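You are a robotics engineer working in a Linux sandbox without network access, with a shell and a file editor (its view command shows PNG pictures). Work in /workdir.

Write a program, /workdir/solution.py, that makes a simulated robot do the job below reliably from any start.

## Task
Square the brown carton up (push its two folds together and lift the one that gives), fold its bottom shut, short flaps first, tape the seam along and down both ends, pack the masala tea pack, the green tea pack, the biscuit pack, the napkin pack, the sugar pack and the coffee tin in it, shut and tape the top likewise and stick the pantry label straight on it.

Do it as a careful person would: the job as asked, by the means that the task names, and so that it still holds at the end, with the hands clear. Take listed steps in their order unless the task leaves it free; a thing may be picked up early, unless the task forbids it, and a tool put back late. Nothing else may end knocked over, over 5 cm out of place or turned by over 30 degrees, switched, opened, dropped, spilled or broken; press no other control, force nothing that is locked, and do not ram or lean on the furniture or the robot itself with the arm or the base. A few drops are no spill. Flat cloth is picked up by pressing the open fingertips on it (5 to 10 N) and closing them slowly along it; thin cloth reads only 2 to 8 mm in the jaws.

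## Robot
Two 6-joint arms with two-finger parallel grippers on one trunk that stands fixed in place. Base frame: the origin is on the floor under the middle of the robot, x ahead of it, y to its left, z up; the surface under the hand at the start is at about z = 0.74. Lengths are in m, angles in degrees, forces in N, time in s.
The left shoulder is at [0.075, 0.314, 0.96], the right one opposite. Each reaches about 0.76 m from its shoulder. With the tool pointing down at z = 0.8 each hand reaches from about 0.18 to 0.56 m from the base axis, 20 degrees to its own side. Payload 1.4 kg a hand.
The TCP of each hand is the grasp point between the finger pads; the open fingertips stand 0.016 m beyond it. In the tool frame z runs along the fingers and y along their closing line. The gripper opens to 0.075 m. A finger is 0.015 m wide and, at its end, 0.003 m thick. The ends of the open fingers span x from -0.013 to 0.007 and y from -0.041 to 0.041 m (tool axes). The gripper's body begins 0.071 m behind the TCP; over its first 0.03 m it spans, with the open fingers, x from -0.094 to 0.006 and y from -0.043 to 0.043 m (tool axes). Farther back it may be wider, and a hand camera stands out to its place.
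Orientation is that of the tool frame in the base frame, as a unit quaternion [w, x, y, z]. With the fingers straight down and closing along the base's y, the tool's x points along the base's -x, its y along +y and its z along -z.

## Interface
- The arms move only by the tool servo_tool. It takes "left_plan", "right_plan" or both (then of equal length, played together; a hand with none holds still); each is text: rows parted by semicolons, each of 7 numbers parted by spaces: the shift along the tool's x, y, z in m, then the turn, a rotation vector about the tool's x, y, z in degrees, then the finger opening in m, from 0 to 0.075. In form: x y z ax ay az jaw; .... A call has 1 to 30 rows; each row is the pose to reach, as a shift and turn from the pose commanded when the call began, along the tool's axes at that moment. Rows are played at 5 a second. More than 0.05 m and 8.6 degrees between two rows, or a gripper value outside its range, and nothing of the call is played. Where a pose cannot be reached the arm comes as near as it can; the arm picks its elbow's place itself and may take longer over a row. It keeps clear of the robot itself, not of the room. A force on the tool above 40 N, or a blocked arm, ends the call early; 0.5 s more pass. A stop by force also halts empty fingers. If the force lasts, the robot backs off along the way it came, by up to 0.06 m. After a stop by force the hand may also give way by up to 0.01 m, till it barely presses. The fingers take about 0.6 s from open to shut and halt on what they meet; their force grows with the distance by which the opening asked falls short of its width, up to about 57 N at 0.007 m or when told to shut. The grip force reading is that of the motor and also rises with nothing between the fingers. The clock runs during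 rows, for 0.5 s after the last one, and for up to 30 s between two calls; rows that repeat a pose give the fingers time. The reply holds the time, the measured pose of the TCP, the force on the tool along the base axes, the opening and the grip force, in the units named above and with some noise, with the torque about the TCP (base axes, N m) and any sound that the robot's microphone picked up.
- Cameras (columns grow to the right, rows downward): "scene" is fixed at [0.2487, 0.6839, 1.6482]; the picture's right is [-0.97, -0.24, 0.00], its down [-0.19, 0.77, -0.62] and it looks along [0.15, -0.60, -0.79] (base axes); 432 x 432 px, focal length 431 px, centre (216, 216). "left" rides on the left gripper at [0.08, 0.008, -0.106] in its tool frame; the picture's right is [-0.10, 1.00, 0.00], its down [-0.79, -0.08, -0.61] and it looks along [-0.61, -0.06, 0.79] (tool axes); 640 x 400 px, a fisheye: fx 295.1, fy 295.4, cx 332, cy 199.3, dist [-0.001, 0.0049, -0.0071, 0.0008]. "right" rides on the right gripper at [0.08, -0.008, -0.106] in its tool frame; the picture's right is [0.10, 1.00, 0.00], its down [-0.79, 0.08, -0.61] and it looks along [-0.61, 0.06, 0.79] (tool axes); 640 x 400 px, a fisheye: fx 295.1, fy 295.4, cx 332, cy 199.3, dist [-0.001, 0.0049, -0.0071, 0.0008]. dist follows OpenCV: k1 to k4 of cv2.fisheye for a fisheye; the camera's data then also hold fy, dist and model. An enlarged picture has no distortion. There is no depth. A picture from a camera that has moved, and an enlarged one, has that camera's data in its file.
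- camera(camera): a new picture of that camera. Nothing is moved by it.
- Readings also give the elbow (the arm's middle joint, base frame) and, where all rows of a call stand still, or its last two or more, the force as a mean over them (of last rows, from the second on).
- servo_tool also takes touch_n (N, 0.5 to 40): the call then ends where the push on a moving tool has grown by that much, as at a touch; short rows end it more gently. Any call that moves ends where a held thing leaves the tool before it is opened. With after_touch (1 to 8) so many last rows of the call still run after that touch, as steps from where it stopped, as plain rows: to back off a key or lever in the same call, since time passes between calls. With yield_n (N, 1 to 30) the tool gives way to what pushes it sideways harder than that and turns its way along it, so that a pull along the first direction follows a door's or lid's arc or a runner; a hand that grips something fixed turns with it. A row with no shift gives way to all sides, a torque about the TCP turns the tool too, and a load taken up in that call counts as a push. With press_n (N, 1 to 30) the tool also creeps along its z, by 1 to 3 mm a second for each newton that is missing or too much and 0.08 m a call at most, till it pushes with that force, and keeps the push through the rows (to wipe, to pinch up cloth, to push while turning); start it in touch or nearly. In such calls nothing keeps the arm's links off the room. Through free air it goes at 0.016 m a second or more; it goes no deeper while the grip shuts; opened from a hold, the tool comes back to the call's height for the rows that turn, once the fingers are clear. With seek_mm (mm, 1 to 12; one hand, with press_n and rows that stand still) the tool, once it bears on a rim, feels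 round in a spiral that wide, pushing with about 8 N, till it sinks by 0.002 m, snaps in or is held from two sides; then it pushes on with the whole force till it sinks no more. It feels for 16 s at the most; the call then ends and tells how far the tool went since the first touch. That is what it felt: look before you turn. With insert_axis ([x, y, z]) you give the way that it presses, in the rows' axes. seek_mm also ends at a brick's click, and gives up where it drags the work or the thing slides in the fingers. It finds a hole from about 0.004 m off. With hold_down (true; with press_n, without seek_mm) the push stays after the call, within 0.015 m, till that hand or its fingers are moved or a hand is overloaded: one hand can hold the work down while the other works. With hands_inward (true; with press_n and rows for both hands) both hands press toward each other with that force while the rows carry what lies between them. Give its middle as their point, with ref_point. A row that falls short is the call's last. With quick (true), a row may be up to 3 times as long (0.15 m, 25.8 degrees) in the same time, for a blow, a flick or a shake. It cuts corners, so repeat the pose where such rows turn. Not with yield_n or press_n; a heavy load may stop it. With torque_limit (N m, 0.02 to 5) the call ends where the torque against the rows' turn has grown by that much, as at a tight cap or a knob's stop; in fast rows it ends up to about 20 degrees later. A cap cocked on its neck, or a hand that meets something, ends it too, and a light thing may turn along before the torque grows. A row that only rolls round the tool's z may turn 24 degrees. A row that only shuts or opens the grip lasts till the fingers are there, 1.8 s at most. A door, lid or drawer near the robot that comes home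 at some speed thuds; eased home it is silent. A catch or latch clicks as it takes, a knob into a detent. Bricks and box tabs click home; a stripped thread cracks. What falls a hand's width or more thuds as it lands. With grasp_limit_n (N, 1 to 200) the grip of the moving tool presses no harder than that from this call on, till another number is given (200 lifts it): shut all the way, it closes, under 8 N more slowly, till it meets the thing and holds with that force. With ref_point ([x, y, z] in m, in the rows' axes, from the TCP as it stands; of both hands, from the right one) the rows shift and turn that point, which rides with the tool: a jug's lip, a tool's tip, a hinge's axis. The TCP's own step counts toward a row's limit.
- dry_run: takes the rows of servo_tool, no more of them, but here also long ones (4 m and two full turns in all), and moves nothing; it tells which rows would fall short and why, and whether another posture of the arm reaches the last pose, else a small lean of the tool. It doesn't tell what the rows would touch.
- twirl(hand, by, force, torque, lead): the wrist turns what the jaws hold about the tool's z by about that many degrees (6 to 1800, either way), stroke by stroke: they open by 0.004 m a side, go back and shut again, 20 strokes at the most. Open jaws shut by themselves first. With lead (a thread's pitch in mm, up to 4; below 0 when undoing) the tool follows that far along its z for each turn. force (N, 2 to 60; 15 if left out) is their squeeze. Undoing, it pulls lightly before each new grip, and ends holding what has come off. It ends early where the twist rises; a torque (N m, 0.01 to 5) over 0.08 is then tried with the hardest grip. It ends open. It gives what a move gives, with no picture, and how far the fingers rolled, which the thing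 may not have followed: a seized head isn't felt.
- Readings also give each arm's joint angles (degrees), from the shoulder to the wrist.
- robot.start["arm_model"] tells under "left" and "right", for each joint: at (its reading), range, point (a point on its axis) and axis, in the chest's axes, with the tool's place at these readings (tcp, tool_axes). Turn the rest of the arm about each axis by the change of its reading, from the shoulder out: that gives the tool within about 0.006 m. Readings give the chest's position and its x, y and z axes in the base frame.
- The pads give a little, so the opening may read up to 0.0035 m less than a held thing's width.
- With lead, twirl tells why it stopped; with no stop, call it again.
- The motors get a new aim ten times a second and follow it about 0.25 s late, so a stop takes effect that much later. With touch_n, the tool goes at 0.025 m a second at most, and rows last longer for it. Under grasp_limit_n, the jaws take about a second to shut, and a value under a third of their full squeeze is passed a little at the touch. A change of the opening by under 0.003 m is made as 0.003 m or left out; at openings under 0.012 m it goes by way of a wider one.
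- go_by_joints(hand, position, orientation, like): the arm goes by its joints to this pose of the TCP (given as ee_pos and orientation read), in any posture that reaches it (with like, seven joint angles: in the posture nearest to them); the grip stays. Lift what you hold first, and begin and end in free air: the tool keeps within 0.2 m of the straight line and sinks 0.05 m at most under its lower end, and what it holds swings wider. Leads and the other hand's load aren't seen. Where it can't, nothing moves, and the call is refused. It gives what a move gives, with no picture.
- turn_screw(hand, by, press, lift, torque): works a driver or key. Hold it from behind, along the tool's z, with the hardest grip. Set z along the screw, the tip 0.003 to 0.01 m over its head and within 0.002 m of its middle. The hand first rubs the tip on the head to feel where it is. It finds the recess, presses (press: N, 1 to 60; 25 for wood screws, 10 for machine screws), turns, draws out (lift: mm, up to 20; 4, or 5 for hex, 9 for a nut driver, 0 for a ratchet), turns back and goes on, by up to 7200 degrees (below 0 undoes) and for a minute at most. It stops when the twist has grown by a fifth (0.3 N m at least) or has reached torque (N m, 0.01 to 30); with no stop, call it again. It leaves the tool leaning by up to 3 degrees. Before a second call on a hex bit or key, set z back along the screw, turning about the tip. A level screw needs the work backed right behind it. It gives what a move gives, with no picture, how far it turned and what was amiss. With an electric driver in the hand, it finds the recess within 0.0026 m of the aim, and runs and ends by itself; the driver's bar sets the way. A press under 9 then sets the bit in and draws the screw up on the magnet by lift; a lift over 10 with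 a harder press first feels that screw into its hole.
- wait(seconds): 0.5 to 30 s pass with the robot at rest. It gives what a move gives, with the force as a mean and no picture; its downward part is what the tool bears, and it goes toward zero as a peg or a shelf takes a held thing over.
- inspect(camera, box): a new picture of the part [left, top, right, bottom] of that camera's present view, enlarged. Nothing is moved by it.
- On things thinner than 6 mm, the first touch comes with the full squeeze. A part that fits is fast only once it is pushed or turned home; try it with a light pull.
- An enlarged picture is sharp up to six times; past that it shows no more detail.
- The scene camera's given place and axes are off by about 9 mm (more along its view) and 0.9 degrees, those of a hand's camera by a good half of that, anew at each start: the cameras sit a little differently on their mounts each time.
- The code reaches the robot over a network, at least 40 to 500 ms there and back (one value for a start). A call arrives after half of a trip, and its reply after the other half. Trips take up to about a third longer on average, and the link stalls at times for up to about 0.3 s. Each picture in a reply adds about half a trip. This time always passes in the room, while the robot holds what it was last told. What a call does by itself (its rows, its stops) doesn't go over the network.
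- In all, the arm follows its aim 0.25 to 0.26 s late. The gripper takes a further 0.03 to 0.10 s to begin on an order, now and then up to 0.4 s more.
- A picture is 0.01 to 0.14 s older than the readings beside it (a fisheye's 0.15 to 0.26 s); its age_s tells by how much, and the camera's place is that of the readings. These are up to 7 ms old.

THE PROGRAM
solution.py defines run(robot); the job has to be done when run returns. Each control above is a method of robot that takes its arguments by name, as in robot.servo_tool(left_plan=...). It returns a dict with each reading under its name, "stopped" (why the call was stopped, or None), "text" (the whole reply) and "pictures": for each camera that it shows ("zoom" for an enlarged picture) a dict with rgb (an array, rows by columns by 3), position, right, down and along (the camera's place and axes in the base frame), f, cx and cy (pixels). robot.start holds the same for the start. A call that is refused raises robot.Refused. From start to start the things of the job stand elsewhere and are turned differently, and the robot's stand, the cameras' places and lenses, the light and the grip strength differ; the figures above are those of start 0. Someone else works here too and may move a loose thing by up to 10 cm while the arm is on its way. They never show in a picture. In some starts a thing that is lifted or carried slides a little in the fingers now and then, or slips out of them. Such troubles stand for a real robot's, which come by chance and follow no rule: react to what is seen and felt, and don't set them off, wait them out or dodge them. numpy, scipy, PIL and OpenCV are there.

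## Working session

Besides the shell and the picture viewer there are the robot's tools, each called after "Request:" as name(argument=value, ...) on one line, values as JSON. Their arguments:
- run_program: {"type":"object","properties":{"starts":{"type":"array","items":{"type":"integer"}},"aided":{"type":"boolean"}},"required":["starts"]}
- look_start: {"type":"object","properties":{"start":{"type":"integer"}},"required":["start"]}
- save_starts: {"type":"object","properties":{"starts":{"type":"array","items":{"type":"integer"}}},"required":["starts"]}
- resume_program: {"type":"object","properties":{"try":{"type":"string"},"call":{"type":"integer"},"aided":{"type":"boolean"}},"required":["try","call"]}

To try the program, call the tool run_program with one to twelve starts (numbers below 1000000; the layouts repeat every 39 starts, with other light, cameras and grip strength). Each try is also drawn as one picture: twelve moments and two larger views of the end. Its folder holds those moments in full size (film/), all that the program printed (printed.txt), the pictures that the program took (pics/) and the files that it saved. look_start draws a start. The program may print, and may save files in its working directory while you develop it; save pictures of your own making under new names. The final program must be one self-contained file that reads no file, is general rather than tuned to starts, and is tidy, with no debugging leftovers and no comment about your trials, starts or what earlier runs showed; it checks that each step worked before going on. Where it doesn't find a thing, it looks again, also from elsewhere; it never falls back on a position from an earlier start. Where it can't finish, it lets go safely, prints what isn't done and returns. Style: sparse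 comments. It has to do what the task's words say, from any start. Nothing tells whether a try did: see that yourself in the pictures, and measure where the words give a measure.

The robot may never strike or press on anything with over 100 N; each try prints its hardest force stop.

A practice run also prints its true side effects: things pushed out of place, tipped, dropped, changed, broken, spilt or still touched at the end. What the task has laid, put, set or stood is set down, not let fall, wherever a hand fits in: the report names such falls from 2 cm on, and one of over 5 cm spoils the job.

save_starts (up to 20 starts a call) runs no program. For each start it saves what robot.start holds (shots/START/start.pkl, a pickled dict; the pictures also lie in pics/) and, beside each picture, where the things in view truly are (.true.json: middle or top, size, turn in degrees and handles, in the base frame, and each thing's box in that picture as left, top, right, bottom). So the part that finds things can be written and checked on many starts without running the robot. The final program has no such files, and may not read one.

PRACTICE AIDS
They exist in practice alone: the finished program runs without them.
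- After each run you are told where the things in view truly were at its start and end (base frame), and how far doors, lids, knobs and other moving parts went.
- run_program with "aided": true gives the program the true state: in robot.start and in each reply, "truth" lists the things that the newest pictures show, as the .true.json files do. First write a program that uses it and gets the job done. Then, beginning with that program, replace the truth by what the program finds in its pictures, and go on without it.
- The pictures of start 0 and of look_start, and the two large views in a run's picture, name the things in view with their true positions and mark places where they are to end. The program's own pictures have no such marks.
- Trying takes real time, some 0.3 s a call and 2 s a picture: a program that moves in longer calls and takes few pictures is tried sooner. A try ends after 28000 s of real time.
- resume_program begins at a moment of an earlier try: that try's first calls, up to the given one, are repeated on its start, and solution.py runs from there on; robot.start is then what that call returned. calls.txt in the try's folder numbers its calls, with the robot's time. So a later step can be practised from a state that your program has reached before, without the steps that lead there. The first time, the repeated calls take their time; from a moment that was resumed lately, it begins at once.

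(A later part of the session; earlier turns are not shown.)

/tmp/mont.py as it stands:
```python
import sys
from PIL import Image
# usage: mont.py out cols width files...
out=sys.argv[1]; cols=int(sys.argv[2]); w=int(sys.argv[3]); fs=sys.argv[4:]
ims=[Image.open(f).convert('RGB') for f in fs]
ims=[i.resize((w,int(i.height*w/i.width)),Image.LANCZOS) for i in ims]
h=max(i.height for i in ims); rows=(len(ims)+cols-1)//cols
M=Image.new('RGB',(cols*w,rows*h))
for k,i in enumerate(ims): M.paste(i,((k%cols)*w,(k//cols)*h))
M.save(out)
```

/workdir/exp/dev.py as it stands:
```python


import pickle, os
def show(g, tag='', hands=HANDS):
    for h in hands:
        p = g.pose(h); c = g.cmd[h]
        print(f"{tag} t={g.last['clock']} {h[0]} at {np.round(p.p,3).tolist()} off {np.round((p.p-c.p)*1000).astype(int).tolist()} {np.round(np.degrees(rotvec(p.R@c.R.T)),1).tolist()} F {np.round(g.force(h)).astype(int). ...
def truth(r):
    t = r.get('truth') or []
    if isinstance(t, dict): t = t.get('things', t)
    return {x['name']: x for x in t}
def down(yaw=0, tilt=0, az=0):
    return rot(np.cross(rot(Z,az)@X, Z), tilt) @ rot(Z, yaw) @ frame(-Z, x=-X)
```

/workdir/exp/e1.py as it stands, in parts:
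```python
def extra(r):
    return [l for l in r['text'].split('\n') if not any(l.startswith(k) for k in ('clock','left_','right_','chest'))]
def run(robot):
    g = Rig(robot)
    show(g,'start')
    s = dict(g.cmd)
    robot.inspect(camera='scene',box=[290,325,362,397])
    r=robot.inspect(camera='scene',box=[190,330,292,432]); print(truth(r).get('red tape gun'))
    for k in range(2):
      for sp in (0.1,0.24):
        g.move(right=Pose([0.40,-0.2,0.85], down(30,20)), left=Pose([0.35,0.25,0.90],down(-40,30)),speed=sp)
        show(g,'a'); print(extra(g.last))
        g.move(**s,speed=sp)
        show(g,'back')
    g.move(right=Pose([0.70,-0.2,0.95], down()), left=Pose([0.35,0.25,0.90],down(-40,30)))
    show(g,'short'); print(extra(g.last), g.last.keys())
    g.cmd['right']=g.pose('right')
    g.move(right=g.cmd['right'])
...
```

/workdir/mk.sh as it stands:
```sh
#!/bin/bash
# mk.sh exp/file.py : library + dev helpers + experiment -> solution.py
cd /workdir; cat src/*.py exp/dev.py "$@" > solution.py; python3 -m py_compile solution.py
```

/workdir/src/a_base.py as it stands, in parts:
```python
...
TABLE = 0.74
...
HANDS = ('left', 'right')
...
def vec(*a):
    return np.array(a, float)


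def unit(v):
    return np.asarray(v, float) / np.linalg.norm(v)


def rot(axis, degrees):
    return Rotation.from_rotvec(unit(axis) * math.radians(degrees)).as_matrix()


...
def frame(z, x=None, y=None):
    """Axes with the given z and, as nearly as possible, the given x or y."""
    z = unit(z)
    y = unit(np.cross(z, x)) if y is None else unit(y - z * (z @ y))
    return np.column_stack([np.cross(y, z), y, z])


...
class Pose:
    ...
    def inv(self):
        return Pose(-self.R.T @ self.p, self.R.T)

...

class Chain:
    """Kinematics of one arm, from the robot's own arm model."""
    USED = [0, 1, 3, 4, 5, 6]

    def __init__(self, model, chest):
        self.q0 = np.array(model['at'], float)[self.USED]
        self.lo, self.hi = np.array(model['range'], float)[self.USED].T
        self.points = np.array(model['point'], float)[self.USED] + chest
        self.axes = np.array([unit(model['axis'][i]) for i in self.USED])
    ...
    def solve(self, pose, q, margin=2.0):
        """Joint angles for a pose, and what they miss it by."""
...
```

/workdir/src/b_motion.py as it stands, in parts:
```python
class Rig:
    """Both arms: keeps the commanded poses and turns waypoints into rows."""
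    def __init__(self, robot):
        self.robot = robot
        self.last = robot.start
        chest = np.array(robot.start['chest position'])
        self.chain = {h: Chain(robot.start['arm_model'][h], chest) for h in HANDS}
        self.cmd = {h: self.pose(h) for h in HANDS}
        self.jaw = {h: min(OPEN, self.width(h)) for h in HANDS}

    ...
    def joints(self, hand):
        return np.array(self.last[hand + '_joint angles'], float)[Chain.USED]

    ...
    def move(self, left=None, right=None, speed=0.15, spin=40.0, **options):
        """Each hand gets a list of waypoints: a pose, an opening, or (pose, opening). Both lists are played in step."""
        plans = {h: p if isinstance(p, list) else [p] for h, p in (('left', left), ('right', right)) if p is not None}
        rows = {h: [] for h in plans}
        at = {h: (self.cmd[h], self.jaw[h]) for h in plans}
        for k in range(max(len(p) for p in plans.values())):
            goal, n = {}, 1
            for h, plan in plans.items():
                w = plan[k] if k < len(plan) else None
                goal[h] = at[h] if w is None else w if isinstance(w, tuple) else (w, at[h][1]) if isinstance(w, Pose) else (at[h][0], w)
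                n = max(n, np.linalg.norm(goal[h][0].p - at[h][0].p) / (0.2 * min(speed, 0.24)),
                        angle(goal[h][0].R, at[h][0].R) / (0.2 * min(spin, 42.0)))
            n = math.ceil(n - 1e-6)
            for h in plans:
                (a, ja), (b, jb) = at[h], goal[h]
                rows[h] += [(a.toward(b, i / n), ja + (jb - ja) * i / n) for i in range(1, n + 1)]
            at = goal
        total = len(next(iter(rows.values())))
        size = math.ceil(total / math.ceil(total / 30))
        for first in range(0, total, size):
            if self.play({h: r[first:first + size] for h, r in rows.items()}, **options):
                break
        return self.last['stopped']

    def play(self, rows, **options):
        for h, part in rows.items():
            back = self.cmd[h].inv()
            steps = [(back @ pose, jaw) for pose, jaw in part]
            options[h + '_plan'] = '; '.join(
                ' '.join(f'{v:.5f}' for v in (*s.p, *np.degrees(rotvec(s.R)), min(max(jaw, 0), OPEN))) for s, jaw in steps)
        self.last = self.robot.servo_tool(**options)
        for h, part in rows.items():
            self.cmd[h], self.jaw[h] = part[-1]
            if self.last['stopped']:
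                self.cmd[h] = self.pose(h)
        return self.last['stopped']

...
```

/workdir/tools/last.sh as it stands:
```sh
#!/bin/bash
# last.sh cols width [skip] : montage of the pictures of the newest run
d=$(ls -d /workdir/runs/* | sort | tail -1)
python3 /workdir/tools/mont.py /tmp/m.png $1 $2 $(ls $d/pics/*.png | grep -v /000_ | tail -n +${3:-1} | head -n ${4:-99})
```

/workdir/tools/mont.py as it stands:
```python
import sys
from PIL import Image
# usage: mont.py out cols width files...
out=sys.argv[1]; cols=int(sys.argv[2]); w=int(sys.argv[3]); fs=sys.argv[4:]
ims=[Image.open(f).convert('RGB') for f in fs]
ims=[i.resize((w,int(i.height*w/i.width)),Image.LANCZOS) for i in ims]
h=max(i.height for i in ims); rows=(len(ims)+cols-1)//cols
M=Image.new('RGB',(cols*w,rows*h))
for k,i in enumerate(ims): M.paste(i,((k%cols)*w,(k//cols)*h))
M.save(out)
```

View /tmp/m.png

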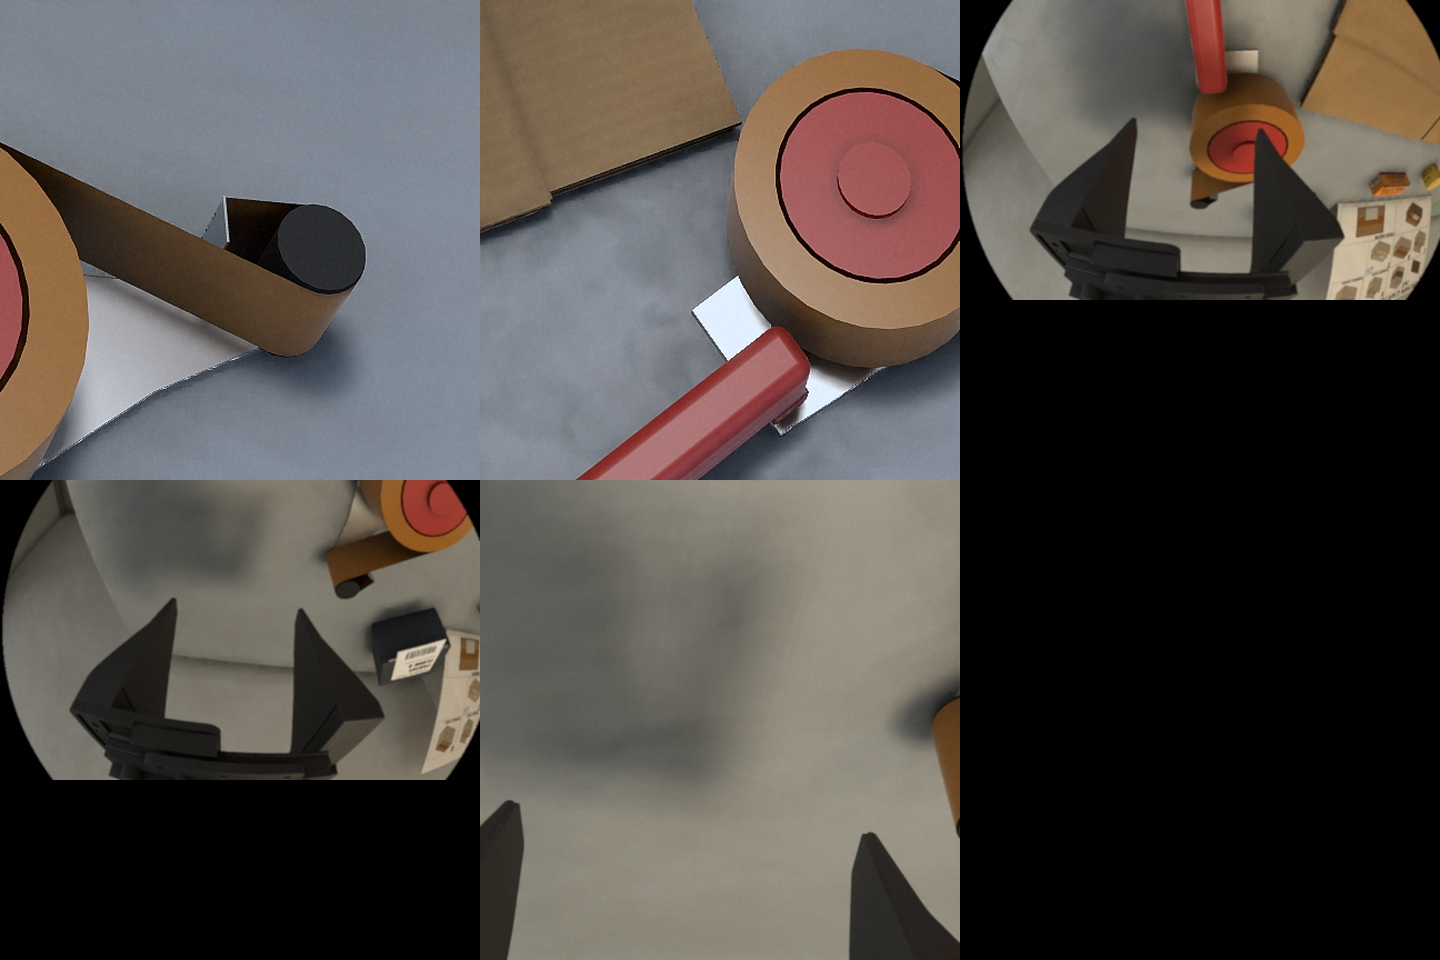

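```bash
cd /workdir; head -22 runs/005_start3/printed.txt | cut -c1-170; cat > src/c_view.py <<'E'


class View:
    """A picture and the camera that took it."""

    def __init__(self, picture):
        self.rgb = np.ascontiguousarray(picture['rgb'][..., :3])
        self.pose = Pose(picture['position'], frame(picture['along'], x=picture['right']))
        self.f = vec(picture['f'], picture.get('fy', picture['f']))
        self.c = vec(picture['cx'], picture['cy'])
        self.k = np.array(picture['dist'], float) if picture.get('model') == 'fisheye' else None

    def bend(self, t):
        s = t * t
        return t * (1 + s * (self.k[0] + s * (self.k[1] + s * (self.k[2] + s * self.k[3]))))

    def project(self, points, pose=None):
        pose = pose or self.pose
        v = (np.asarray(points, float) - pose.p) @ pose.R
        if self.k is None:
            return v[..., :2] / np.maximum(v[..., 2:], 1e-3) * self.f + self.c
        r = np.linalg.norm(v[..., :2], axis=-1, keepdims=True) + 1e-12
        return v[..., :2] / r * self.bend(np.minimum(np.arctan2(r, v[..., 2:]), 1.5)) * self.f + self.c

    def rays(self, pixels):
        m = (np.asarray(pixels, float) - self.c) / self.f
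        if self.k is None:
            v = np.concatenate([m, np.ones_like(m[..., :1])], -1)
            return v / np.linalg.norm(v, axis=-1, keepdims=True) @ self.pose.R.T
        r = np.linalg.norm(m, axis=-1, keepdims=True) + 1e-12
        t = r.copy()
        for _ in range(6):
            t += r - self.bend(t)
        return np.concatenate([m / r * np.sin(t), np.cos(t)], -1) @ self.pose.R.T

    def on_level(self, pixels, z):
        d = self.rays(pixels)
        return self.pose.p + d * ((z - self.pose.p[2]) / np.minimum(d[..., 2:], -1e-3))

    def sample(self, points, image=None):
        px = self.project(points).astype(np.float32)
        return cv2.remap(self.rgb if image is None else image, px[..., 0], px[..., 1], cv2.INTER_LINEAR)
E
cat > tools/lib.py <<'E'
import glob,json,sys,pickle,os
from PIL import Image
src=''.join(open(f).read() for f in sorted(glob.glob('/workdir/src/*.py')))+open('/workdir/exp/dev.py').read()
exec(compile(src,'lib','exec'))
def load(png):
    d=json.load(open(png[:-4]+'.json')); d['rgb']=np.array(Image.open(png).convert('RGB')); return View(d)
def save(a,f='/tmp/m.png'): Image.fromarray(np.asarray(a,np.uint8)).save(f)
def lastrun(): return sorted(glob.glob('/workdir/runs/*'))[-1]
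def truths(s):
    T={}
    for c in ['scene','right','left']:
        for t in json.load(open(f'/workdir/shots/{s}/pics/000_{c}.true.json'))['things']: T[t['name']]=t
    return T
def start(s): return pickle.load(open(f'/workdir/shots/{s}/start.pkl','rb'))
E
cat > /tmp/g.py <<'E'
import sys; sys.path.insert(0,'/workdir/tools')
from lib import *
P=Pose([0.445,-0.387,0],rot(Z,13))
out=[]
for z in (0.796,0.743):
    u,v=np.meshgrid(np.arange(-0.17,0.19,0.0003),np.arange(0.09,-0.09,-0.0003))
    pts=P@np.stack([u,v,u*0+z],-1)
    im=np.zeros(u.shape+(3,),np.uint8)
    for f in ['runs/003_start3/pics/000_scene.png','runs/003_start3/pics/002_zoom.png','runs/005_start3/pics/002_zoom.png','runs/005_start3/pics/001_zoom.png']:
        V=load(f); a=V.sample(pts); px=V.project(pts); m=((px>1)&(px<430)).all(-1); im[m]=a[m]
    for x in np.arange(-0.16,0.19,0.02):
        c=int((x+0.17)/0.0003); im[::4,c]=255; cv2.putText(im,f'{x*1000:.0f}',(c,12),0,0.4,(255,255,0))
    for y in np.arange(-0.08,0.09,0.02):
        c=int((0.09-y)/0.0003); im[c,::4]=255; cv2.putText(im,f'{y*1000:.0f}',(0,c),0,0.4,(255,255,0))
    out.append(im)
save(out[0])
print(P.inv()@vec(0.358,-0.425,0.769))
E
python3 /tmp/g.py
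```

```text
start t=0.0 l at [0.296, 0.155, 0.988] off [0, 0, 0] [0.0, 0.0, 0.0] F [1, 1, 0] w 0.0749 q [28, 9, 93, 78, 90, 27] 
start t=0.0 r at [0.269, -0.046, 0.958] off [0, 0, 0] [0.0, 0.0, 0.0] F [0, 0, 0] w 0.0749 q [45, 19, 87, 74, 90, 45] 
None
a t=4.1 l at [0.35, 0.251, 0.9] off [0, 1, 0] [0.2, 0.2, 0.6] F [0, -1, 0] w 0.0749 q [18, -9, 134, 26, 100, -23] 
a t=4.1 r at [0.4, -0.199, 0.852] off [0, 1, 2] [-0.0, -0.3, -0.2] F [3, 1, 0] w 0.0749 q [21, 17, 116, 28, 97, -10] 
["left joints allow a turn about the tool's z of: [90.0, -150.0]", "right joints allow a turn about the tool's z of: [130.0, -110.0]"]
back t=7.3 l at [0.296, 0.157, 0.988] off [-1, 2, 0] [0.3, -0.3, 0.0] F [-2, 1, -2] w 0.0749 q [28, 9, 93, 78, 91, 27] 
back t=7.3 r at [0.271, -0.049, 0.96] off [2, -3, 1] [0.0, -0.2, 0.0] F [-5, -5, -3] w 0.0749 q [45, 19, 87, 74, 90, 44] 
a t=9.6 l at [0.35, 0.249, 0.901] off [0, -1, 1] [0.3, 0.3, 0.4] F [-1, -1, 0] w 0.0749 q [19, -8, 134, 26, 100, -23] 
a t=9.6 r at [0.4, -0.198, 0.852] off [0, 3, 2] [0.3, -0.2, -0.1] F [-1, 1, 3] w 0.0749 q [21, 17, 116, 28, 97, -10] 
["left joints allow a turn about the tool's z of: [90.0, -150.0]", "right joints allow a turn about the tool's z of: [130.0, -110.0]"]
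back t=11.9 l at [0.297, 0.158, 0.988] off [1, 3, 0] [0.3, -0.5, 0.1] F [-5, 2, -3] w 0.0749 q [27, 9, 93, 78, 91, 27] 
back t=11.9 r at [0.268, -0.048, 0.959] off [-1, -2, 1] [0.0, -0.2, 0.2] F [-2, -3, -1] w 0.0749 q [45, 19, 87, 74, 90, 45] 
a t=15.1 l at [0.35, 0.25, 0.9] off [0, 0, 0] [0.2, 0.3, 0.4] F [3, -3, 1] w 0.0749 q [18, -8, 134, 26, 99, -24] 
a t=15.1 r at [0.401, -0.199, 0.853] off [1, 1, 3] [-0.1, -0.4, -0.1] F [2, 1, 1] w 0.0749 q [21, 17, 116, 29, 97, -10] 
["left joints allow a turn about the tool's z of: [90.0, -150.0]", "right joints allow a turn about the tool's z of: [130.0, -110.0]"]
back t=18.3 l at [0.296, 0.158, 0.988] off [-1, 3, 0] [0.1, -0.1, -0.2] F [0, 0, 0] w 0.0749 q [27, 9, 93, 78, 90, 27] 
back t=18.3 r at [0.271, -0.048, 0.958] off [2, -2, 0] [0.1, -0.3, 0.1] F [1, 1, -1] w 0.0749 q [45, 19, 88, 73, 90, 45] 
a t=20.8 l at [0.35, 0.249, 0.9] off [0, -1, 0] [0.3, 0.3, 0.3] F [2, -1, 0] w 0.0749 q [19, -8, 134, 26, 100, -24] 
a t=20.8 r at [0.402, -0.199, 0.852] off [2, 1, 2] [0.0, -0.5, -0.2] F [-3, -1, 0] w 0.0749 q [21, 17, 116, 28, 97, -10] 
["left joints allow a turn about the tool's z of: [90.0, -150.0]", "right joints allow a turn about the tool's z of: [130.0, -110.0]"]
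back t=23.1 l at [0.295, 0.156, 0.988] off [-2, 1, 0] [0.5, -0.1, 0.0] F [-1, 2, -2] w 0.0749 q [28, 9, 93, 78, 90, 27] 
[-0.09331834 -0.01745532  0.769     ]
```

View /tmp/m.png

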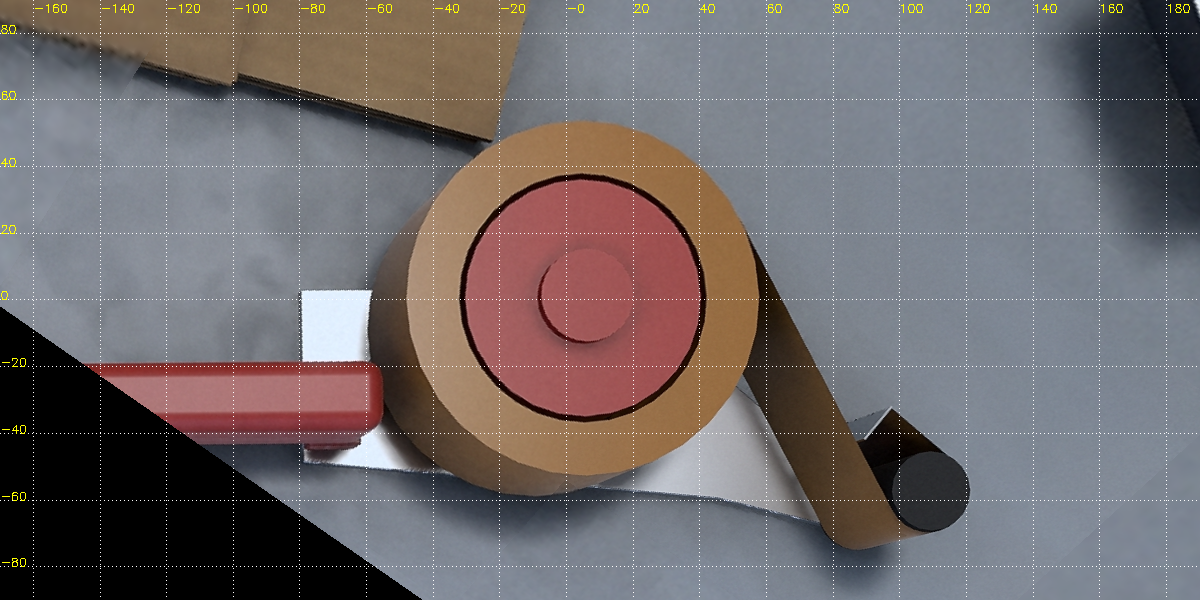

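```bash
cd /workdir; python3 - <<'E'
s=open('src/b_motion.py').read()
s=s.replace("""        for h, part in rows.items():
            self.cmd[h], self.jaw[h] = part[-1]
            if self.last['stopped']:
                self.cmd[h] = self.pose(h)
        return self.last['stopped']
""","""        self.ended = self.last['stopped'] or next((f'{k}: {v}' for k, v in self.last.items() if 'out of reach' in k), None)
        for h, part in rows.items():
            self.cmd[h], self.jaw[h] = part[-1]
            if self.ended:
                self.cmd[h] = self.pose(h)
        return self.ended
""").replace("""                break
        return self.last['stopped']""","""                break
        return self.ended""").replace("        self.last = robot.start\n","        self.last, self.ended = robot.start, None\n")
open('src/b_motion.py','w').write(s)
s=open('exp/dev.py').read()
s=s.replace("g.last['stopped'] or ''","g.ended or ''")
s+='''
def extra(r):
    return [l for l in r['text'].split('\\n') if not any(l.startswith(k) for k in ('clock','left_','right_','chest','left joints','right joints'))]
SEEN={}
def state(g, cam=None, tag=''):
    r = g.robot.camera(camera=cam) if cam else g.last
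    T = truth(r); SEEN.update(T)
    c = T.get('brown carton')
    s = f"{tag} C {c['centre']} yaw {c['yaw']} tilt {c['tilt']}" if c else tag
    for n,t in sorted(T.items()):
        if 'now' in t and 'carton' in n: s += ' ' + ''.join(w[0] for w in n.split()[2:]) + f"={t['now']:.0f}"
    print(s)
    return T
def keep(g, name, **kw):
    pickle.dump(dict(cmd={h:(g.cmd[h].p,g.cmd[h].R) for h in HANDS}, jaw=g.jaw, clock=g.last['clock'], **kw), open(f'/workdir/exp/{name}.pkl','wb'))
'''
open('exp/dev.py','w').write(s)
E
cat > exp/e2.py <<'E'
def run(robot):
    g = Rig(robot)
    T = truth(robot.start)
    c = T['brown carton']
    C = Pose([*c['centre'][:2], TABLE], rot(Z, c['yaw']+90))
    def tip(x,y,z,tilt):
        R = C.R @ rot(X, tilt) @ down()
        return Pose(C @ vec(x,y,z) - 0.016*R[:,2], R)
    g.move(left=(tip(0,0.14,0.10,-25),0), right=(tip(0,-0.31,0.10,25),0))
    show(g,'above'); state(g)
    g.move(left=tip(0,0.14,0.002,-25), right=tip(0,-0.31,0.002,25), speed=0.08)
    show(g,'down')
    robot.camera(camera='left');robot.camera(camera='right')
    g.move(left=tip(0,0.122,0.002,-25), right=tip(0,-0.288,0.002,35), speed=0.03)
    show(g,'push'); state(g,'scene')
    for a in (10,25,45,70,90,105):
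        ca,sa = math.cos(math.radians(a)), math.sin(math.radians(a))
        g.move(left=tip(0,0.122,0.002,-25-min(a,60)/3), right=tip(0,-0.125-0.16*ca,0.16*sa,35), speed=0.06)
        show(g,str(a)); state(g,'scene')
    g.move(right=tip(0,-0.22,0.2,35), speed=0.06)
    state(g,'scene')
    robot.wait(seconds=5)
    state(g,'scene')
E
./mk.sh exp/e2.py
```

```text
(no output)
```

Request:
run_program(starts=[3], aided=true)

```text
start 3: the program ran to its end; ended at 32 s after 22 calls; force stops 0; side effects: none; picture: runs/006_start3/film.png
truly, at the start (base frame, m): brown carton middle [0.328, -0.017, 0.742], turned -93.0 degrees; masala tea pack middle [0.52, 0.28, 0.76], turned -1.0 degrees; brown carton inside top [0.284, -0.015, 0.828], turned -93.0 degrees; green tea pack middle [0.282, 0.382, 0.76], turned -158.0 degrees; biscuit pack middle [0.581, -0.032, 0.755], turned -87.0 degrees; napkin pack middle [0.407, 0.249, 0.753], turned 154.0 degrees; sugar pack middle [0.286, 0.231, 0.757], turned 143.0 degrees; coffee tin middle [0.544, 0.103, 0.76], turned 125.0 degrees; pantry label middle [0.687, -0.228, 0.815], turned -55.0 degrees; brown carton front bottom flap middle [0.235, -0.013, 0.742], turned to 0.0 degrees (shut 90.0, open 0.0); brown carton left bottom flap middle [0.24, 0.027, 0.749], turned to 0.0 degrees (shut 90.0, open 0.0); brown carton left wall middle [0.33, 0.023, 0.749], turned to 2.0 degrees (shut 90.0, open 0.0); brown carton back bottom flap middle [0.227, -0.183, 0.752], turned to 0.0 degrees (shut 90.0, open 0.0); brown carton back wall middle [0.321, -0.187, 0.752], turned to 178.0 degrees (shut 90.0, open 0.0); brown carton left top flap middle [0.42, 0.019, 0.749], turned to 0.0 degrees (shut 90.0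, open 0.0); brown carton front top flap middle [0.422, -0.021, 0.742], turned to 0.0 degrees (shut 90.0, open 0.0)
truly, at the end (base frame, m): brown carton middle [0.33, -0.017, 0.742], turned -92.0 degrees; masala tea pack middle [0.52, 0.28, 0.76], turned -1.0 degrees; brown carton inside top [0.285, -0.015, 0.828], turned -92.0 degrees; green tea pack middle [0.282, 0.382, 0.76], turned -158.0 degrees; biscuit pack middle [0.581, -0.032, 0.755], turned -87.0 degrees; napkin pack middle [0.407, 0.249, 0.753], turned 154.0 degrees; sugar pack middle [0.286, 0.231, 0.757], turned 143.0 degrees; coffee tin middle [0.544, 0.103, 0.76], turned 125.0 degrees; pantry label middle [0.687, -0.228, 0.815], turned -55.0 degrees; brown carton left wall middle [0.331, 0.026, 0.766], turned to 13.6 degrees (shut 90.0, open 0.0); brown carton left top flap middle [0.421, 0.022, 0.766], turned to 0.0 degrees (shut 90.0, open 0.0); brown carton left bottom flap middle [0.242, 0.029, 0.766], turned to 0.0 degrees (shut 90.0, open 0.0); brown carton front bottom flap middle [0.236, -0.013, 0.742], turned to 0.3 degrees (shut 90.0, open 0.0); brown carton back wall middle [0.323, -0.182, 0.786], turned to 166.4 degrees (shut 90.0, open 0.0); brown carton right wall middle [0.321, -0.225, 0.762], turned to 13.6 degrees (shut 90.0, open 0.0); brown carton back bottom flap middle [0.229, -0.178, 0.786], turned to 0.0 degrees (shut 90.0, open 0.0)
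truly, parts that move: brown carton front bottom flap turns from 90 (shut) to 0 (open) degrees: 0 at the start, 0 to 0.3 on the way, 0.3 at the end; brown carton left bottom flap turns from 90 (shut) to 0 (open) degrees: 0 at the start, 0 to 0 on the way, 0 at the end; brown carton left wall turns from 90 (shut) to 0 (open) degrees: 2 at the start, 2 to 74.4 on the way, 13.6 at the end; brown carton back bottom flap turns from 90 (shut) to 0 (open) degrees: 0 at the start, 0 to 0 on the way, 0 at the end; brown carton back wall turns from 90 (shut) to 0 (open) degrees: 178 at the start, 105.6 to 178 on the way, 166.4 at the end; brown carton left top flap turns from 90 (shut) to 0 (open) degrees: 0 at the start, 0 to 0 on the way, 0 at the end; brown carton front top flap turns from 90 (shut) to 0 (open) degrees: 0 at the start, 0 to 0 on the way, -0 at the end; brown carton right wall turns from 90 (shut) to 0 (open) degrees: 2 at the start, 2 to 74.4 on the way, 13.6 at the end
2] F [-1, 0, 2] w 0.0 q [-20, 33, 122, 32, 67, -19] 
push t=8.0 l at [0.334, 0.113, 0.757] off [-1, 2, 1] [0.3, -0.0, 0.2] F [-1, 0, 0] w 0.0 q [20, 35, 119, 18, 67, 19] 
push t=8.0 r at [0.313, -0.315, 0.756] off [1, -1, 0] [-0.7, -0.2, 0.3] F [2, -2, -2] w 0.0 q [-21, 37, 121, 34, 58, -22] 
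 C [0.328, -0.015, 0.742] yaw -92.0 tilt 0 bw=178 ftf=0 lbf=0 ltf=0 lw=2 rbf=-0 rw=2
10 t=10.1 l at [0.335, 0.116, 0.756] off [0, 3, 0] [1.3, -0.1, 0.3] F [0, 0, 0] w 0.0 q [19, 36, 120, 17, 64, 18] 
10 t=10.1 r at [0.315, -0.313, 0.777] off [2, -5, -4] [-1.0, -0.6, 0.0] F [2, -1, -2] w 0.0 q [-20, 33, 121, 37, 58, -21] 
 C [0.329, -0.014, 0.748] yaw -92.0 tilt 3 bw=178 ftf=0 lbf=0 ltf=0 lw=2 rbf=-0 rw=2
25 t=12.3 l at [0.335, 0.119, 0.755] off [0, 6, -1] [1.9, 0.2, 0.5] F [2, 3, 4] w 0.0 q [16, 36, 121, 15, 60, 16] 
25 t=12.3 r at [0.317, -0.306, 0.815] off [4, -10, -6] [-1.9, -1.4, -0.1] F [0, -3, -1] w 0.0 q [-19, 25, 121, 42, 58, -18] 
 C [0.33, -0.009, 0.759] yaw -92.0 tilt 8 bw=178 ftf=0 lbf=0 ltf=0 lw=2 rbf=-0 rw=2
45 t=14.6 l at [0.335, 0.127, 0.753] off [0, 12, -1] [2.9, 0.3, 0.8] F [-1, 5, 4] w 0.0 q [13, 38, 122, 12, 54, 13] 
45 t=14.6 r at [0.327, -0.289, 0.858] off [12, -25, -9] [-5.6, -3.5, -0.3] F [0, -9, 0] w 0.0 q [-14, 17, 119, 46, 60, -12] 
 C [0.334, 0.0, 0.772] yaw -91.0 tilt 14 bw=178 ftf=-0 lbf=0 ltf=0 lw=2 rbf=-0 rw=2
70 t=17.1 l at [0.336, 0.136, 0.751] off [1, 20, -2] [4.3, 0.8, 1.9] F [-2, 9, 7] w 0.0 q [10, 39, 123, 12, 50, 12] 
70 t=17.1 r at [0.342, -0.261, 0.891] off [24, -56, -13] [-14.5, -6.3, -0.9] F [2, -12, 2] w 0.0 q [-4, 9, 117, 47, 69, -1] 
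 C [0.334, 0.005, 0.747] yaw -91.0 tilt 2 bbf=0 bw=125 lbf=0 ltf=0 lw=55 rbf=-0 rw=55
90 t=19.4 l at [0.336, 0.135, 0.751] off [1, 19, -3] [4.0, 0.5, 1.8] F [-2, 6, 3] w 0.0 q [10, 39, 123, 11, 50, 12] 
90 t=19.4 r at [0.32, -0.159, 0.908] off [0, -8, -5] [-2.0, 0.3, -0.4] F [1, -2, 0] w 0.0 q [9, 9, 118, 45, 58, 15] 
 C [0.331, 0.005, 0.768] yaw -92.0 tilt 12 bw=117 lbf=0 ltf=0 lw=63 rbf=-0 rtf=-0 rw=63
105 t=21.6 l at [0.337, 0.134, 0.751] off [2, 17, -2] [3.8, 0.2, 1.5] F [-1, 8, 4] w 0.0 q [10, 40, 123, 11, 49, 12] 
105 t=21.6 r at [0.32, -0.119, 0.906] off [-3, -10, -1] [-1.7, 0.4, -0.5] F [-1, -3, 1] w 0.0 q [16, 10, 118, 40, 59, 23] 
 C [0.331, 0.007, 0.785] yaw -93.0 tilt 19 bw=106 lbf=0 ltf=0 lw=74 rbf=-0 rtf=0 rw=74
 C [0.33, -0.017, 0.742] yaw -92.0 tilt 0 bbf=0 bw=166 fbf=0 lbf=0 ltf=0 lw=14 rw=14
 C [0.33, -0.017, 0.742] yaw -92.0 tilt 0 bbf=0 bw=166 fbf=0 lbf=0 ltf=0 lw=14 rw=14
```

```bash
cd /workdir; tools/last.sh 4 380; head -12 $(ls -d runs/* | tail -1)/printed.txt | cut -c1-150
```

```text
above t=3.0 l at [0.336, 0.129, 0.857] off [1, 0, 2] [0.4, -0.5, 0.3] F [-3, 0, 1] w 0.0 q [18, 20, 114, 39, 66, 16] 
above t=3.0 r at [0.308, -0.333, 0.856] off [-3, 0, 1] [-0.6, 0.1, 0.2] F [-3, 1, 0] w 0.0 q [-20, 18, 117, 52, 67, -19] 
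 C [0.328, -0.017, 0.742] yaw -93.0 tilt 0 bw=178 lbf=0 ltf=0 lw=2 rbf=-0 rtf=-0 rw=2
down t=5.3 l at [0.337, 0.131, 0.759] off [1, 1, 3] [0.5, -0.4, 0.4] F [-1, 0, 1] w 0.0 q [18, 34, 120, 19, 66, 16] 
down t=5.3 r at [0.312, -0.335, 0.758] off [1, -1, 2] [-0.6, -0.1, 0.2] F [-1, 0, 2] w 0.0 q [-20, 33, 122, 32, 67, -19] 
push t=8.0 l at [0.334, 0.113, 0.757] off [-1, 2, 1] [0.3, -0.0, 0.2] F [-1, 0, 0] w 0.0 q [20, 35, 119, 18, 67, 19] 
push t=8.0 r at [0.313, -0.315, 0.756] off [1, -1, 0] [-0.7, -0.2, 0.3] F [2, -2, -2] w 0.0 q [-21, 37, 121, 34, 58, -22] 
 C [0.328, -0.015, 0.742] yaw -92.0 tilt 0 bw=178 ftf=0 lbf=0 ltf=0 lw=2 rbf=-0 rw=2
10 t=10.1 l at [0.335, 0.116, 0.756] off [0, 3, 0] [1.3, -0.1, 0.3] F [0, 0, 0] w 0.0 q [19, 36, 120, 17, 64, 18] 
10 t=10.1 r at [0.315, -0.313, 0.777] off [2, -5, -4] [-1.0, -0.6, 0.0] F [2, -1, -2] w 0.0 q [-20, 33, 121, 37, 58, -21] 
 C [0.329, -0.014, 0.748] yaw -92.0 tilt 3 bw=178 ftf=0 lbf=0 ltf=0 lw=2 rbf=-0 rw=2
25 t=12.3 l at [0.335, 0.119, 0.755] off [0, 6, -1] [1.9, 0.2, 0.5] F [2, 3, 4] w 0.0 q [16, 36, 121, 15, 60, 16] 
```

View /tmp/m.png

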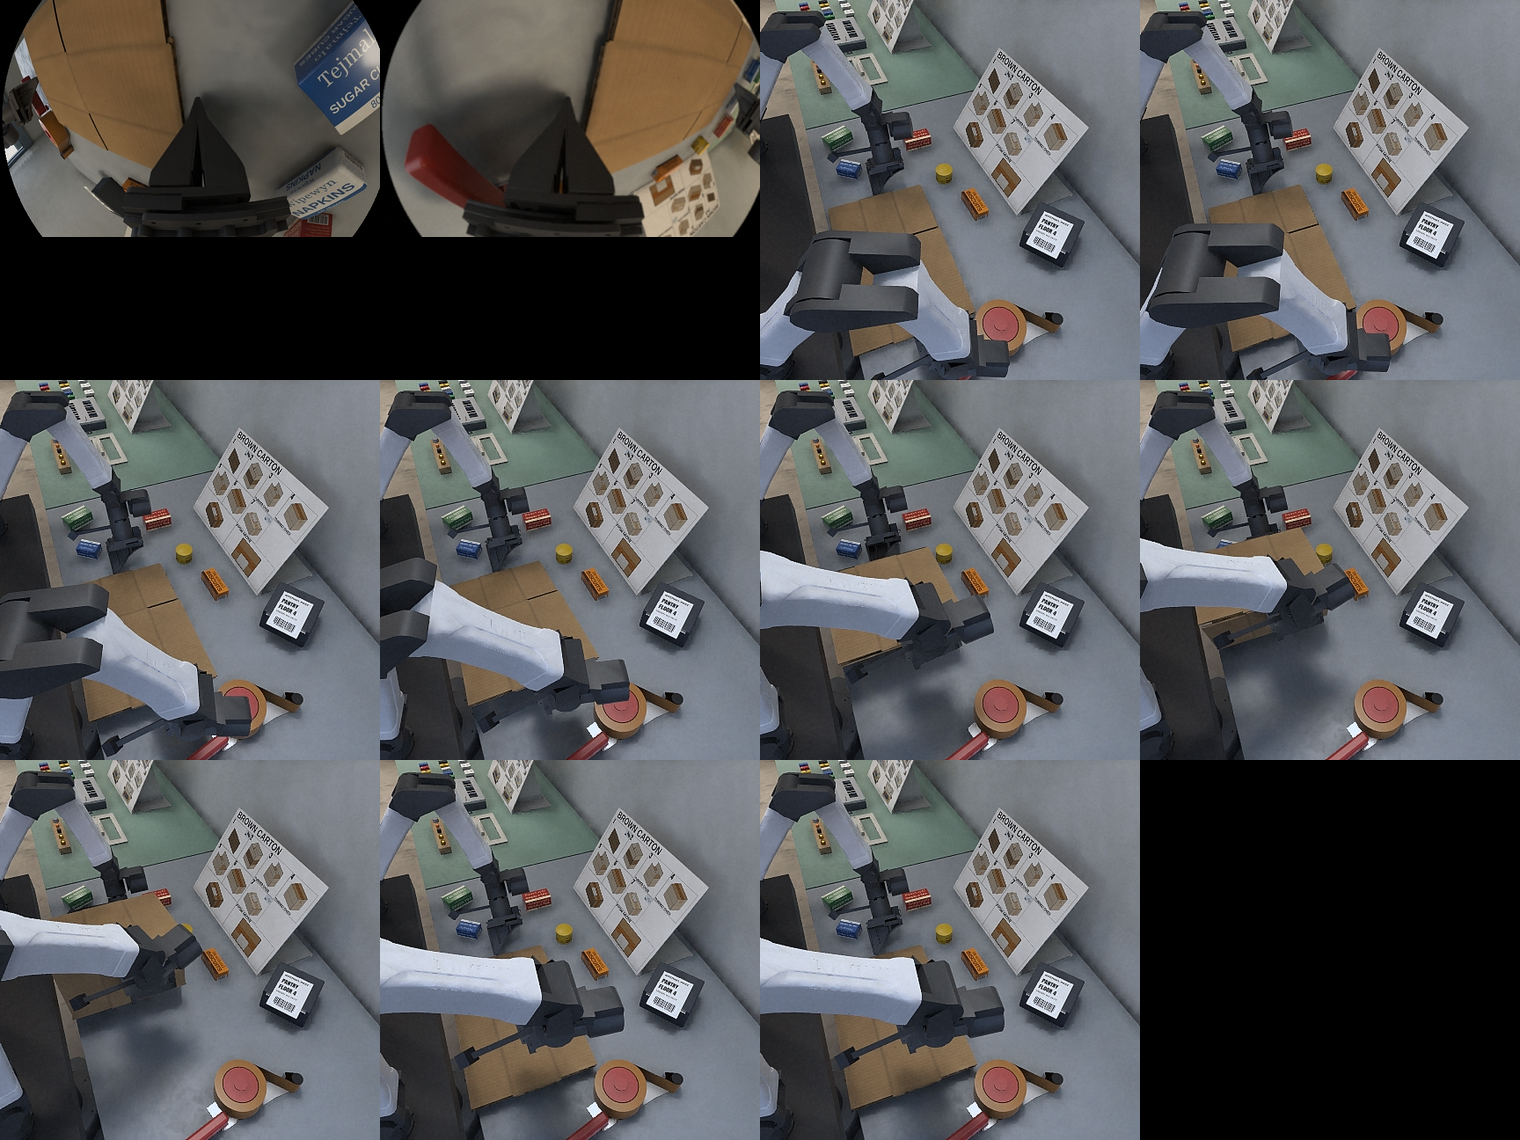

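```bash
cd /workdir; cat >> tools/lib.py <<'E'
S0=start(0)
CH={h:Chain(S0['arm_model'][h],np.array(S0['chest position'])) for h in HANDS}
def seeds(h,pose):
    w=pose.p-0.2*pose.R[:,2]-CH[h].points[0]
    a=math.degrees(math.atan2(w[1],w[0]))*(1 if h=='right' else -1)
    return [vec(a,20,90,40,90,r) for r in (0,90,-90)]+[vec(a,0,60,0,90,0)]
def ik(h,pose,q=None):
    best=None
    for s in ([q] if q is not None else [])+seeds(h,pose):
        qq,e=CH[h].solve(pose,s)
        if e<1e-3: return qq
    return None
E
cat > /tmp/k.py <<'E'
import sys; sys.path.insert(0,'/workdir/tools')
from lib import *
def tool(roller,t,beta,alpha,back=0.19):
    b=math.radians(beta); a=math.radians(alpha)
    gx=-math.cos(b)*Z-math.sin(b)*t; gy=-math.cos(b)*t+math.sin(b)*Z; gz=np.cross(gx,gy)
    p=roller-back*gx+0.031*gy
    return Pose(p,frame(math.sin(a)*gx-math.cos(a)*gz,y=gy))
for alpha in (0,25,50,90):
  for td in range(0,360,30):
    t=rot(Z,td)@X; s=f'a{alpha} t{td:3d} '
    for zt in (0.843,0.928):
        c=vec(0.40,-0.1,zt)
        for e in (-1,1):
            s+=' '+''.join('#' if ik('right',tool(c+e*0.137*t-0.02*Z,t,b,alpha)) is not None else '.' for b in range(-60,91,15))
        s+=' |'
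    if '#' in s: print(s,flush=True)
E
time python3 /tmp/k.py
```

```text
a0 t 60  ........... ........... | .........## ........... |
a0 t 90  ........... .........## | .........#. .........## |
a0 t120  ........... ........... | ........... .........## |
a0 t150  ........... ........... | .........#. ........... |
a0 t180  ........... ........... | .........## ........... |
a0 t210  ........... ..........# | ........... ........... |
a25 t 30  ##......... ###........ | ........... ##......... |
a25 t 60  ...#####... #####...... | ...###..... #####...... |
a25 t 90  ........... ........... | ..........# #.......... |
a25 t120  ........... ..........# | .........#. ..........# |
a25 t150  ........#.. ........... | ........##. ........... |
a25 t180  ....######. .######.... | .....#####. ..######... |
a25 t210  .......###. .........## | ........##. ........... |
a50 t  0  ........... ##......... | ........... ........... |
a50 t 30  ####....... ####....... | ........... ###........ |
a50 t 60  ....##..... #####...... | ....#...... ####....... |
a50 t150  ........... ........... | .........#. ........... |
a50 t180  .....####.. ..####....# | .....#####. ....##....# |
a50 t210  ......####. .....###### | ......####. ........... |
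a50 t240  .......###. ........... | ........... ........... |
a90 t  0  #####...... ####....... | ........... ###........ |
a90 t 30  ..###...... ####....... | ..#........ ###........ |
a90 t 60  ........... #.##....... | ........... #.#........ |
a90 t180  .....#####. .........#. | ......####. ........... |
a90 t210  ......####. ....####.## | ......####. ......##..# |
a90 t240  ......####. ....#####.. | ......####. ........... |
a90 t270  ......####. ........... | .......###. ........... |
a90 t330  ........... ####....... | ........... ##......... |
real	0m38.937s
user	0m37.497s
sys	0m0.225s
```

```bash
cd /workdir; python3 - <<'E'
s=open('src/a_base.py').read()
i=s.index('class Chain:')
s=s[:i]+'''class Arm:
    """Closed-form inverse kinematics, with the lengths taken from the robot's own arm model."""
    USED = [0, 1, 3, 4, 5, 6]

    def __init__(self, model, chest):
        q = np.array(model['at'], float)[self.USED]
        self.lo, self.hi = np.array(model['range'], float)[self.USED].T
        p = np.array(model['point'], float)[self.USED] + chest
        a = np.array([unit(model['axis'][i]) for i in self.USED])
        tool = Pose(np.array(model['tcp']) + chest, frame(model['tool_axes'][2], x=model['tool_axes'][0]))
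        wrist = p[4] + a[4] * ((p[5] - p[4]) @ a[4])
        self.side = -np.sign(a[0][2])
        self.base = vec(p[0][0], p[0][1], p[1][2])
        self.offset = np.linalg.norm(p[1] - self.base)
        self.upper, self.fore, self.link = (np.linalg.norm(d) for d in (p[2] - p[1], p[3] - p[2], wrist - p[3]))
        self.wrist = tool.inv() @ wrist
        self.crook = q[1] + q[2] - math.degrees(math.acos((p[3] - p[2])[2] / self.fore))

    def solve(self, pose):
        """Joint angles for a pose and their least distance from the limits (below 0: out of reach)."""
        w = pose @ self.wrist - self.base
        heading = math.atan2(w[1], w[0])
        c, s = math.cos(heading), math.sin(heading)
        x, _, z = (pose.R.T @ np.array([[c, -s, 0], [s, c, 0], [0, 0, 1]]))
        pitch = math.atan2(z[0], z[2]) % (2 * math.pi)
        yaw = math.asin(max(-1.0, min(1.0, z[1])))
        b = vec(-math.cos(pitch), 0, math.sin(pitch))
        roll = math.atan2(np.cross(x, -b) @ z, -x @ b)
        r = math.hypot(w[0], w[1]) - self.offset - self.link * math.sin(pitch)
        h = w[2] - self.link * math.cos(pitch)
        k = (r * r + h * h - self.upper ** 2 - self.fore ** 2) / (2 * self.upper * self.fore)
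        bend = math.acos(max(-1.0, min(1.0, k)))
        lift = math.atan2(r, h) - math.atan2(self.fore * math.sin(bend), self.upper + self.fore * math.cos(bend))
        q = np.degrees([-self.side * heading, lift, bend, pitch - lift - bend, self.side * yaw, self.side * roll])
        q += (0, 0, self.crook, -self.crook, 90, 0)
        return q, min((q - self.lo).min(), (self.hi - q).min(), 150 * (0.985 - k))

    def margin(self, *poses):
        return min(self.solve(p)[1] for p in poses)
'''
open('src/a_base.py','w').write(s)
s=open('src/b_motion.py').read().replace('self.chain = {h: Chain(','self.arm = {h: Arm(').replace('Chain.USED','Arm.USED')
open('src/b_motion.py','w').write(s)
s=open('tools/lib.py').read()
s=s[:s.index('S0=')]+'''S0=start(0)
ARM={h:Arm(S0['arm_model'][h],np.array(S0['chest position'])) for h in HANDS}
'''
open('tools/lib.py','w').write(s)
E
cat > /tmp/k.py <<'E'
import sys; sys.path.insert(0,'/workdir/tools')
from lib import *
for h in HANDS: print(vars(ARM[h]))
print(ARM['right'].solve(Pose([0.40,-0.2,0.85], down(30,20))), '[21, 17, 116, 28, 97, -10]')
print(ARM['left'].solve(Pose([0.35,0.25,0.90],down(-40,30))), '[18, -9, 134, 26, 100, -23]')
E
python3 /tmp/k.py
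```

```text
{'lo': array([-148.,  -88.,    2.,  -88.,    2., -118.]), 'hi': array([173., 118., 175.,  88., 178., 118.]), 'side': np.float64(1.0), 'base': array([0.0599, 0.3   , 0.9601]), 'offset': np.float64(0.019958456854175886), 'upper': np.float64(0.26397943101688803), 'fore': np.float64(0.25224862735008097), 'link': np.float64(0.07399441031390011), 'wrist': array([-4.40000112e-02,  1.92032322e-05, -1.66380104e-01]), 'crook': np.float64(13.774118297427236)}
{'lo': array([-148.,  -88.,    2.,  -88.,    2., -118.]), 'hi': array([173., 118., 175.,  88., 178., 118.]), 'side': np.float64(-1.0), 'base': array([ 0.0599, -0.3   ,  0.9601]), 'offset': np.float64(0.020021238722916217), 'upper': np.float64(0.2640149238206052), 'fore': np.float64(0.2522477750149642), 'link': np.float64(0.07398188816323444), 'wrist': array([-4.40552962e-02, -9.59970801e-06, -1.66377023e-01]), 'crook': np.float64(13.757420793899044)}
(array([ 20.92900503,  17.08064841, 115.86879899,  28.27473567,
        97.01754747, -10.23263371]), np.float64(59.13120101322956)) [21, 17, 116, 28, 97, -10]
(array([ 18.33974705,  -8.80236201, 134.73301865,  25.34549328,
        99.05169299, -23.98243664]), np.float64(40.266981346358364)) [18, -9, 134, 26, 100, -23]
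```

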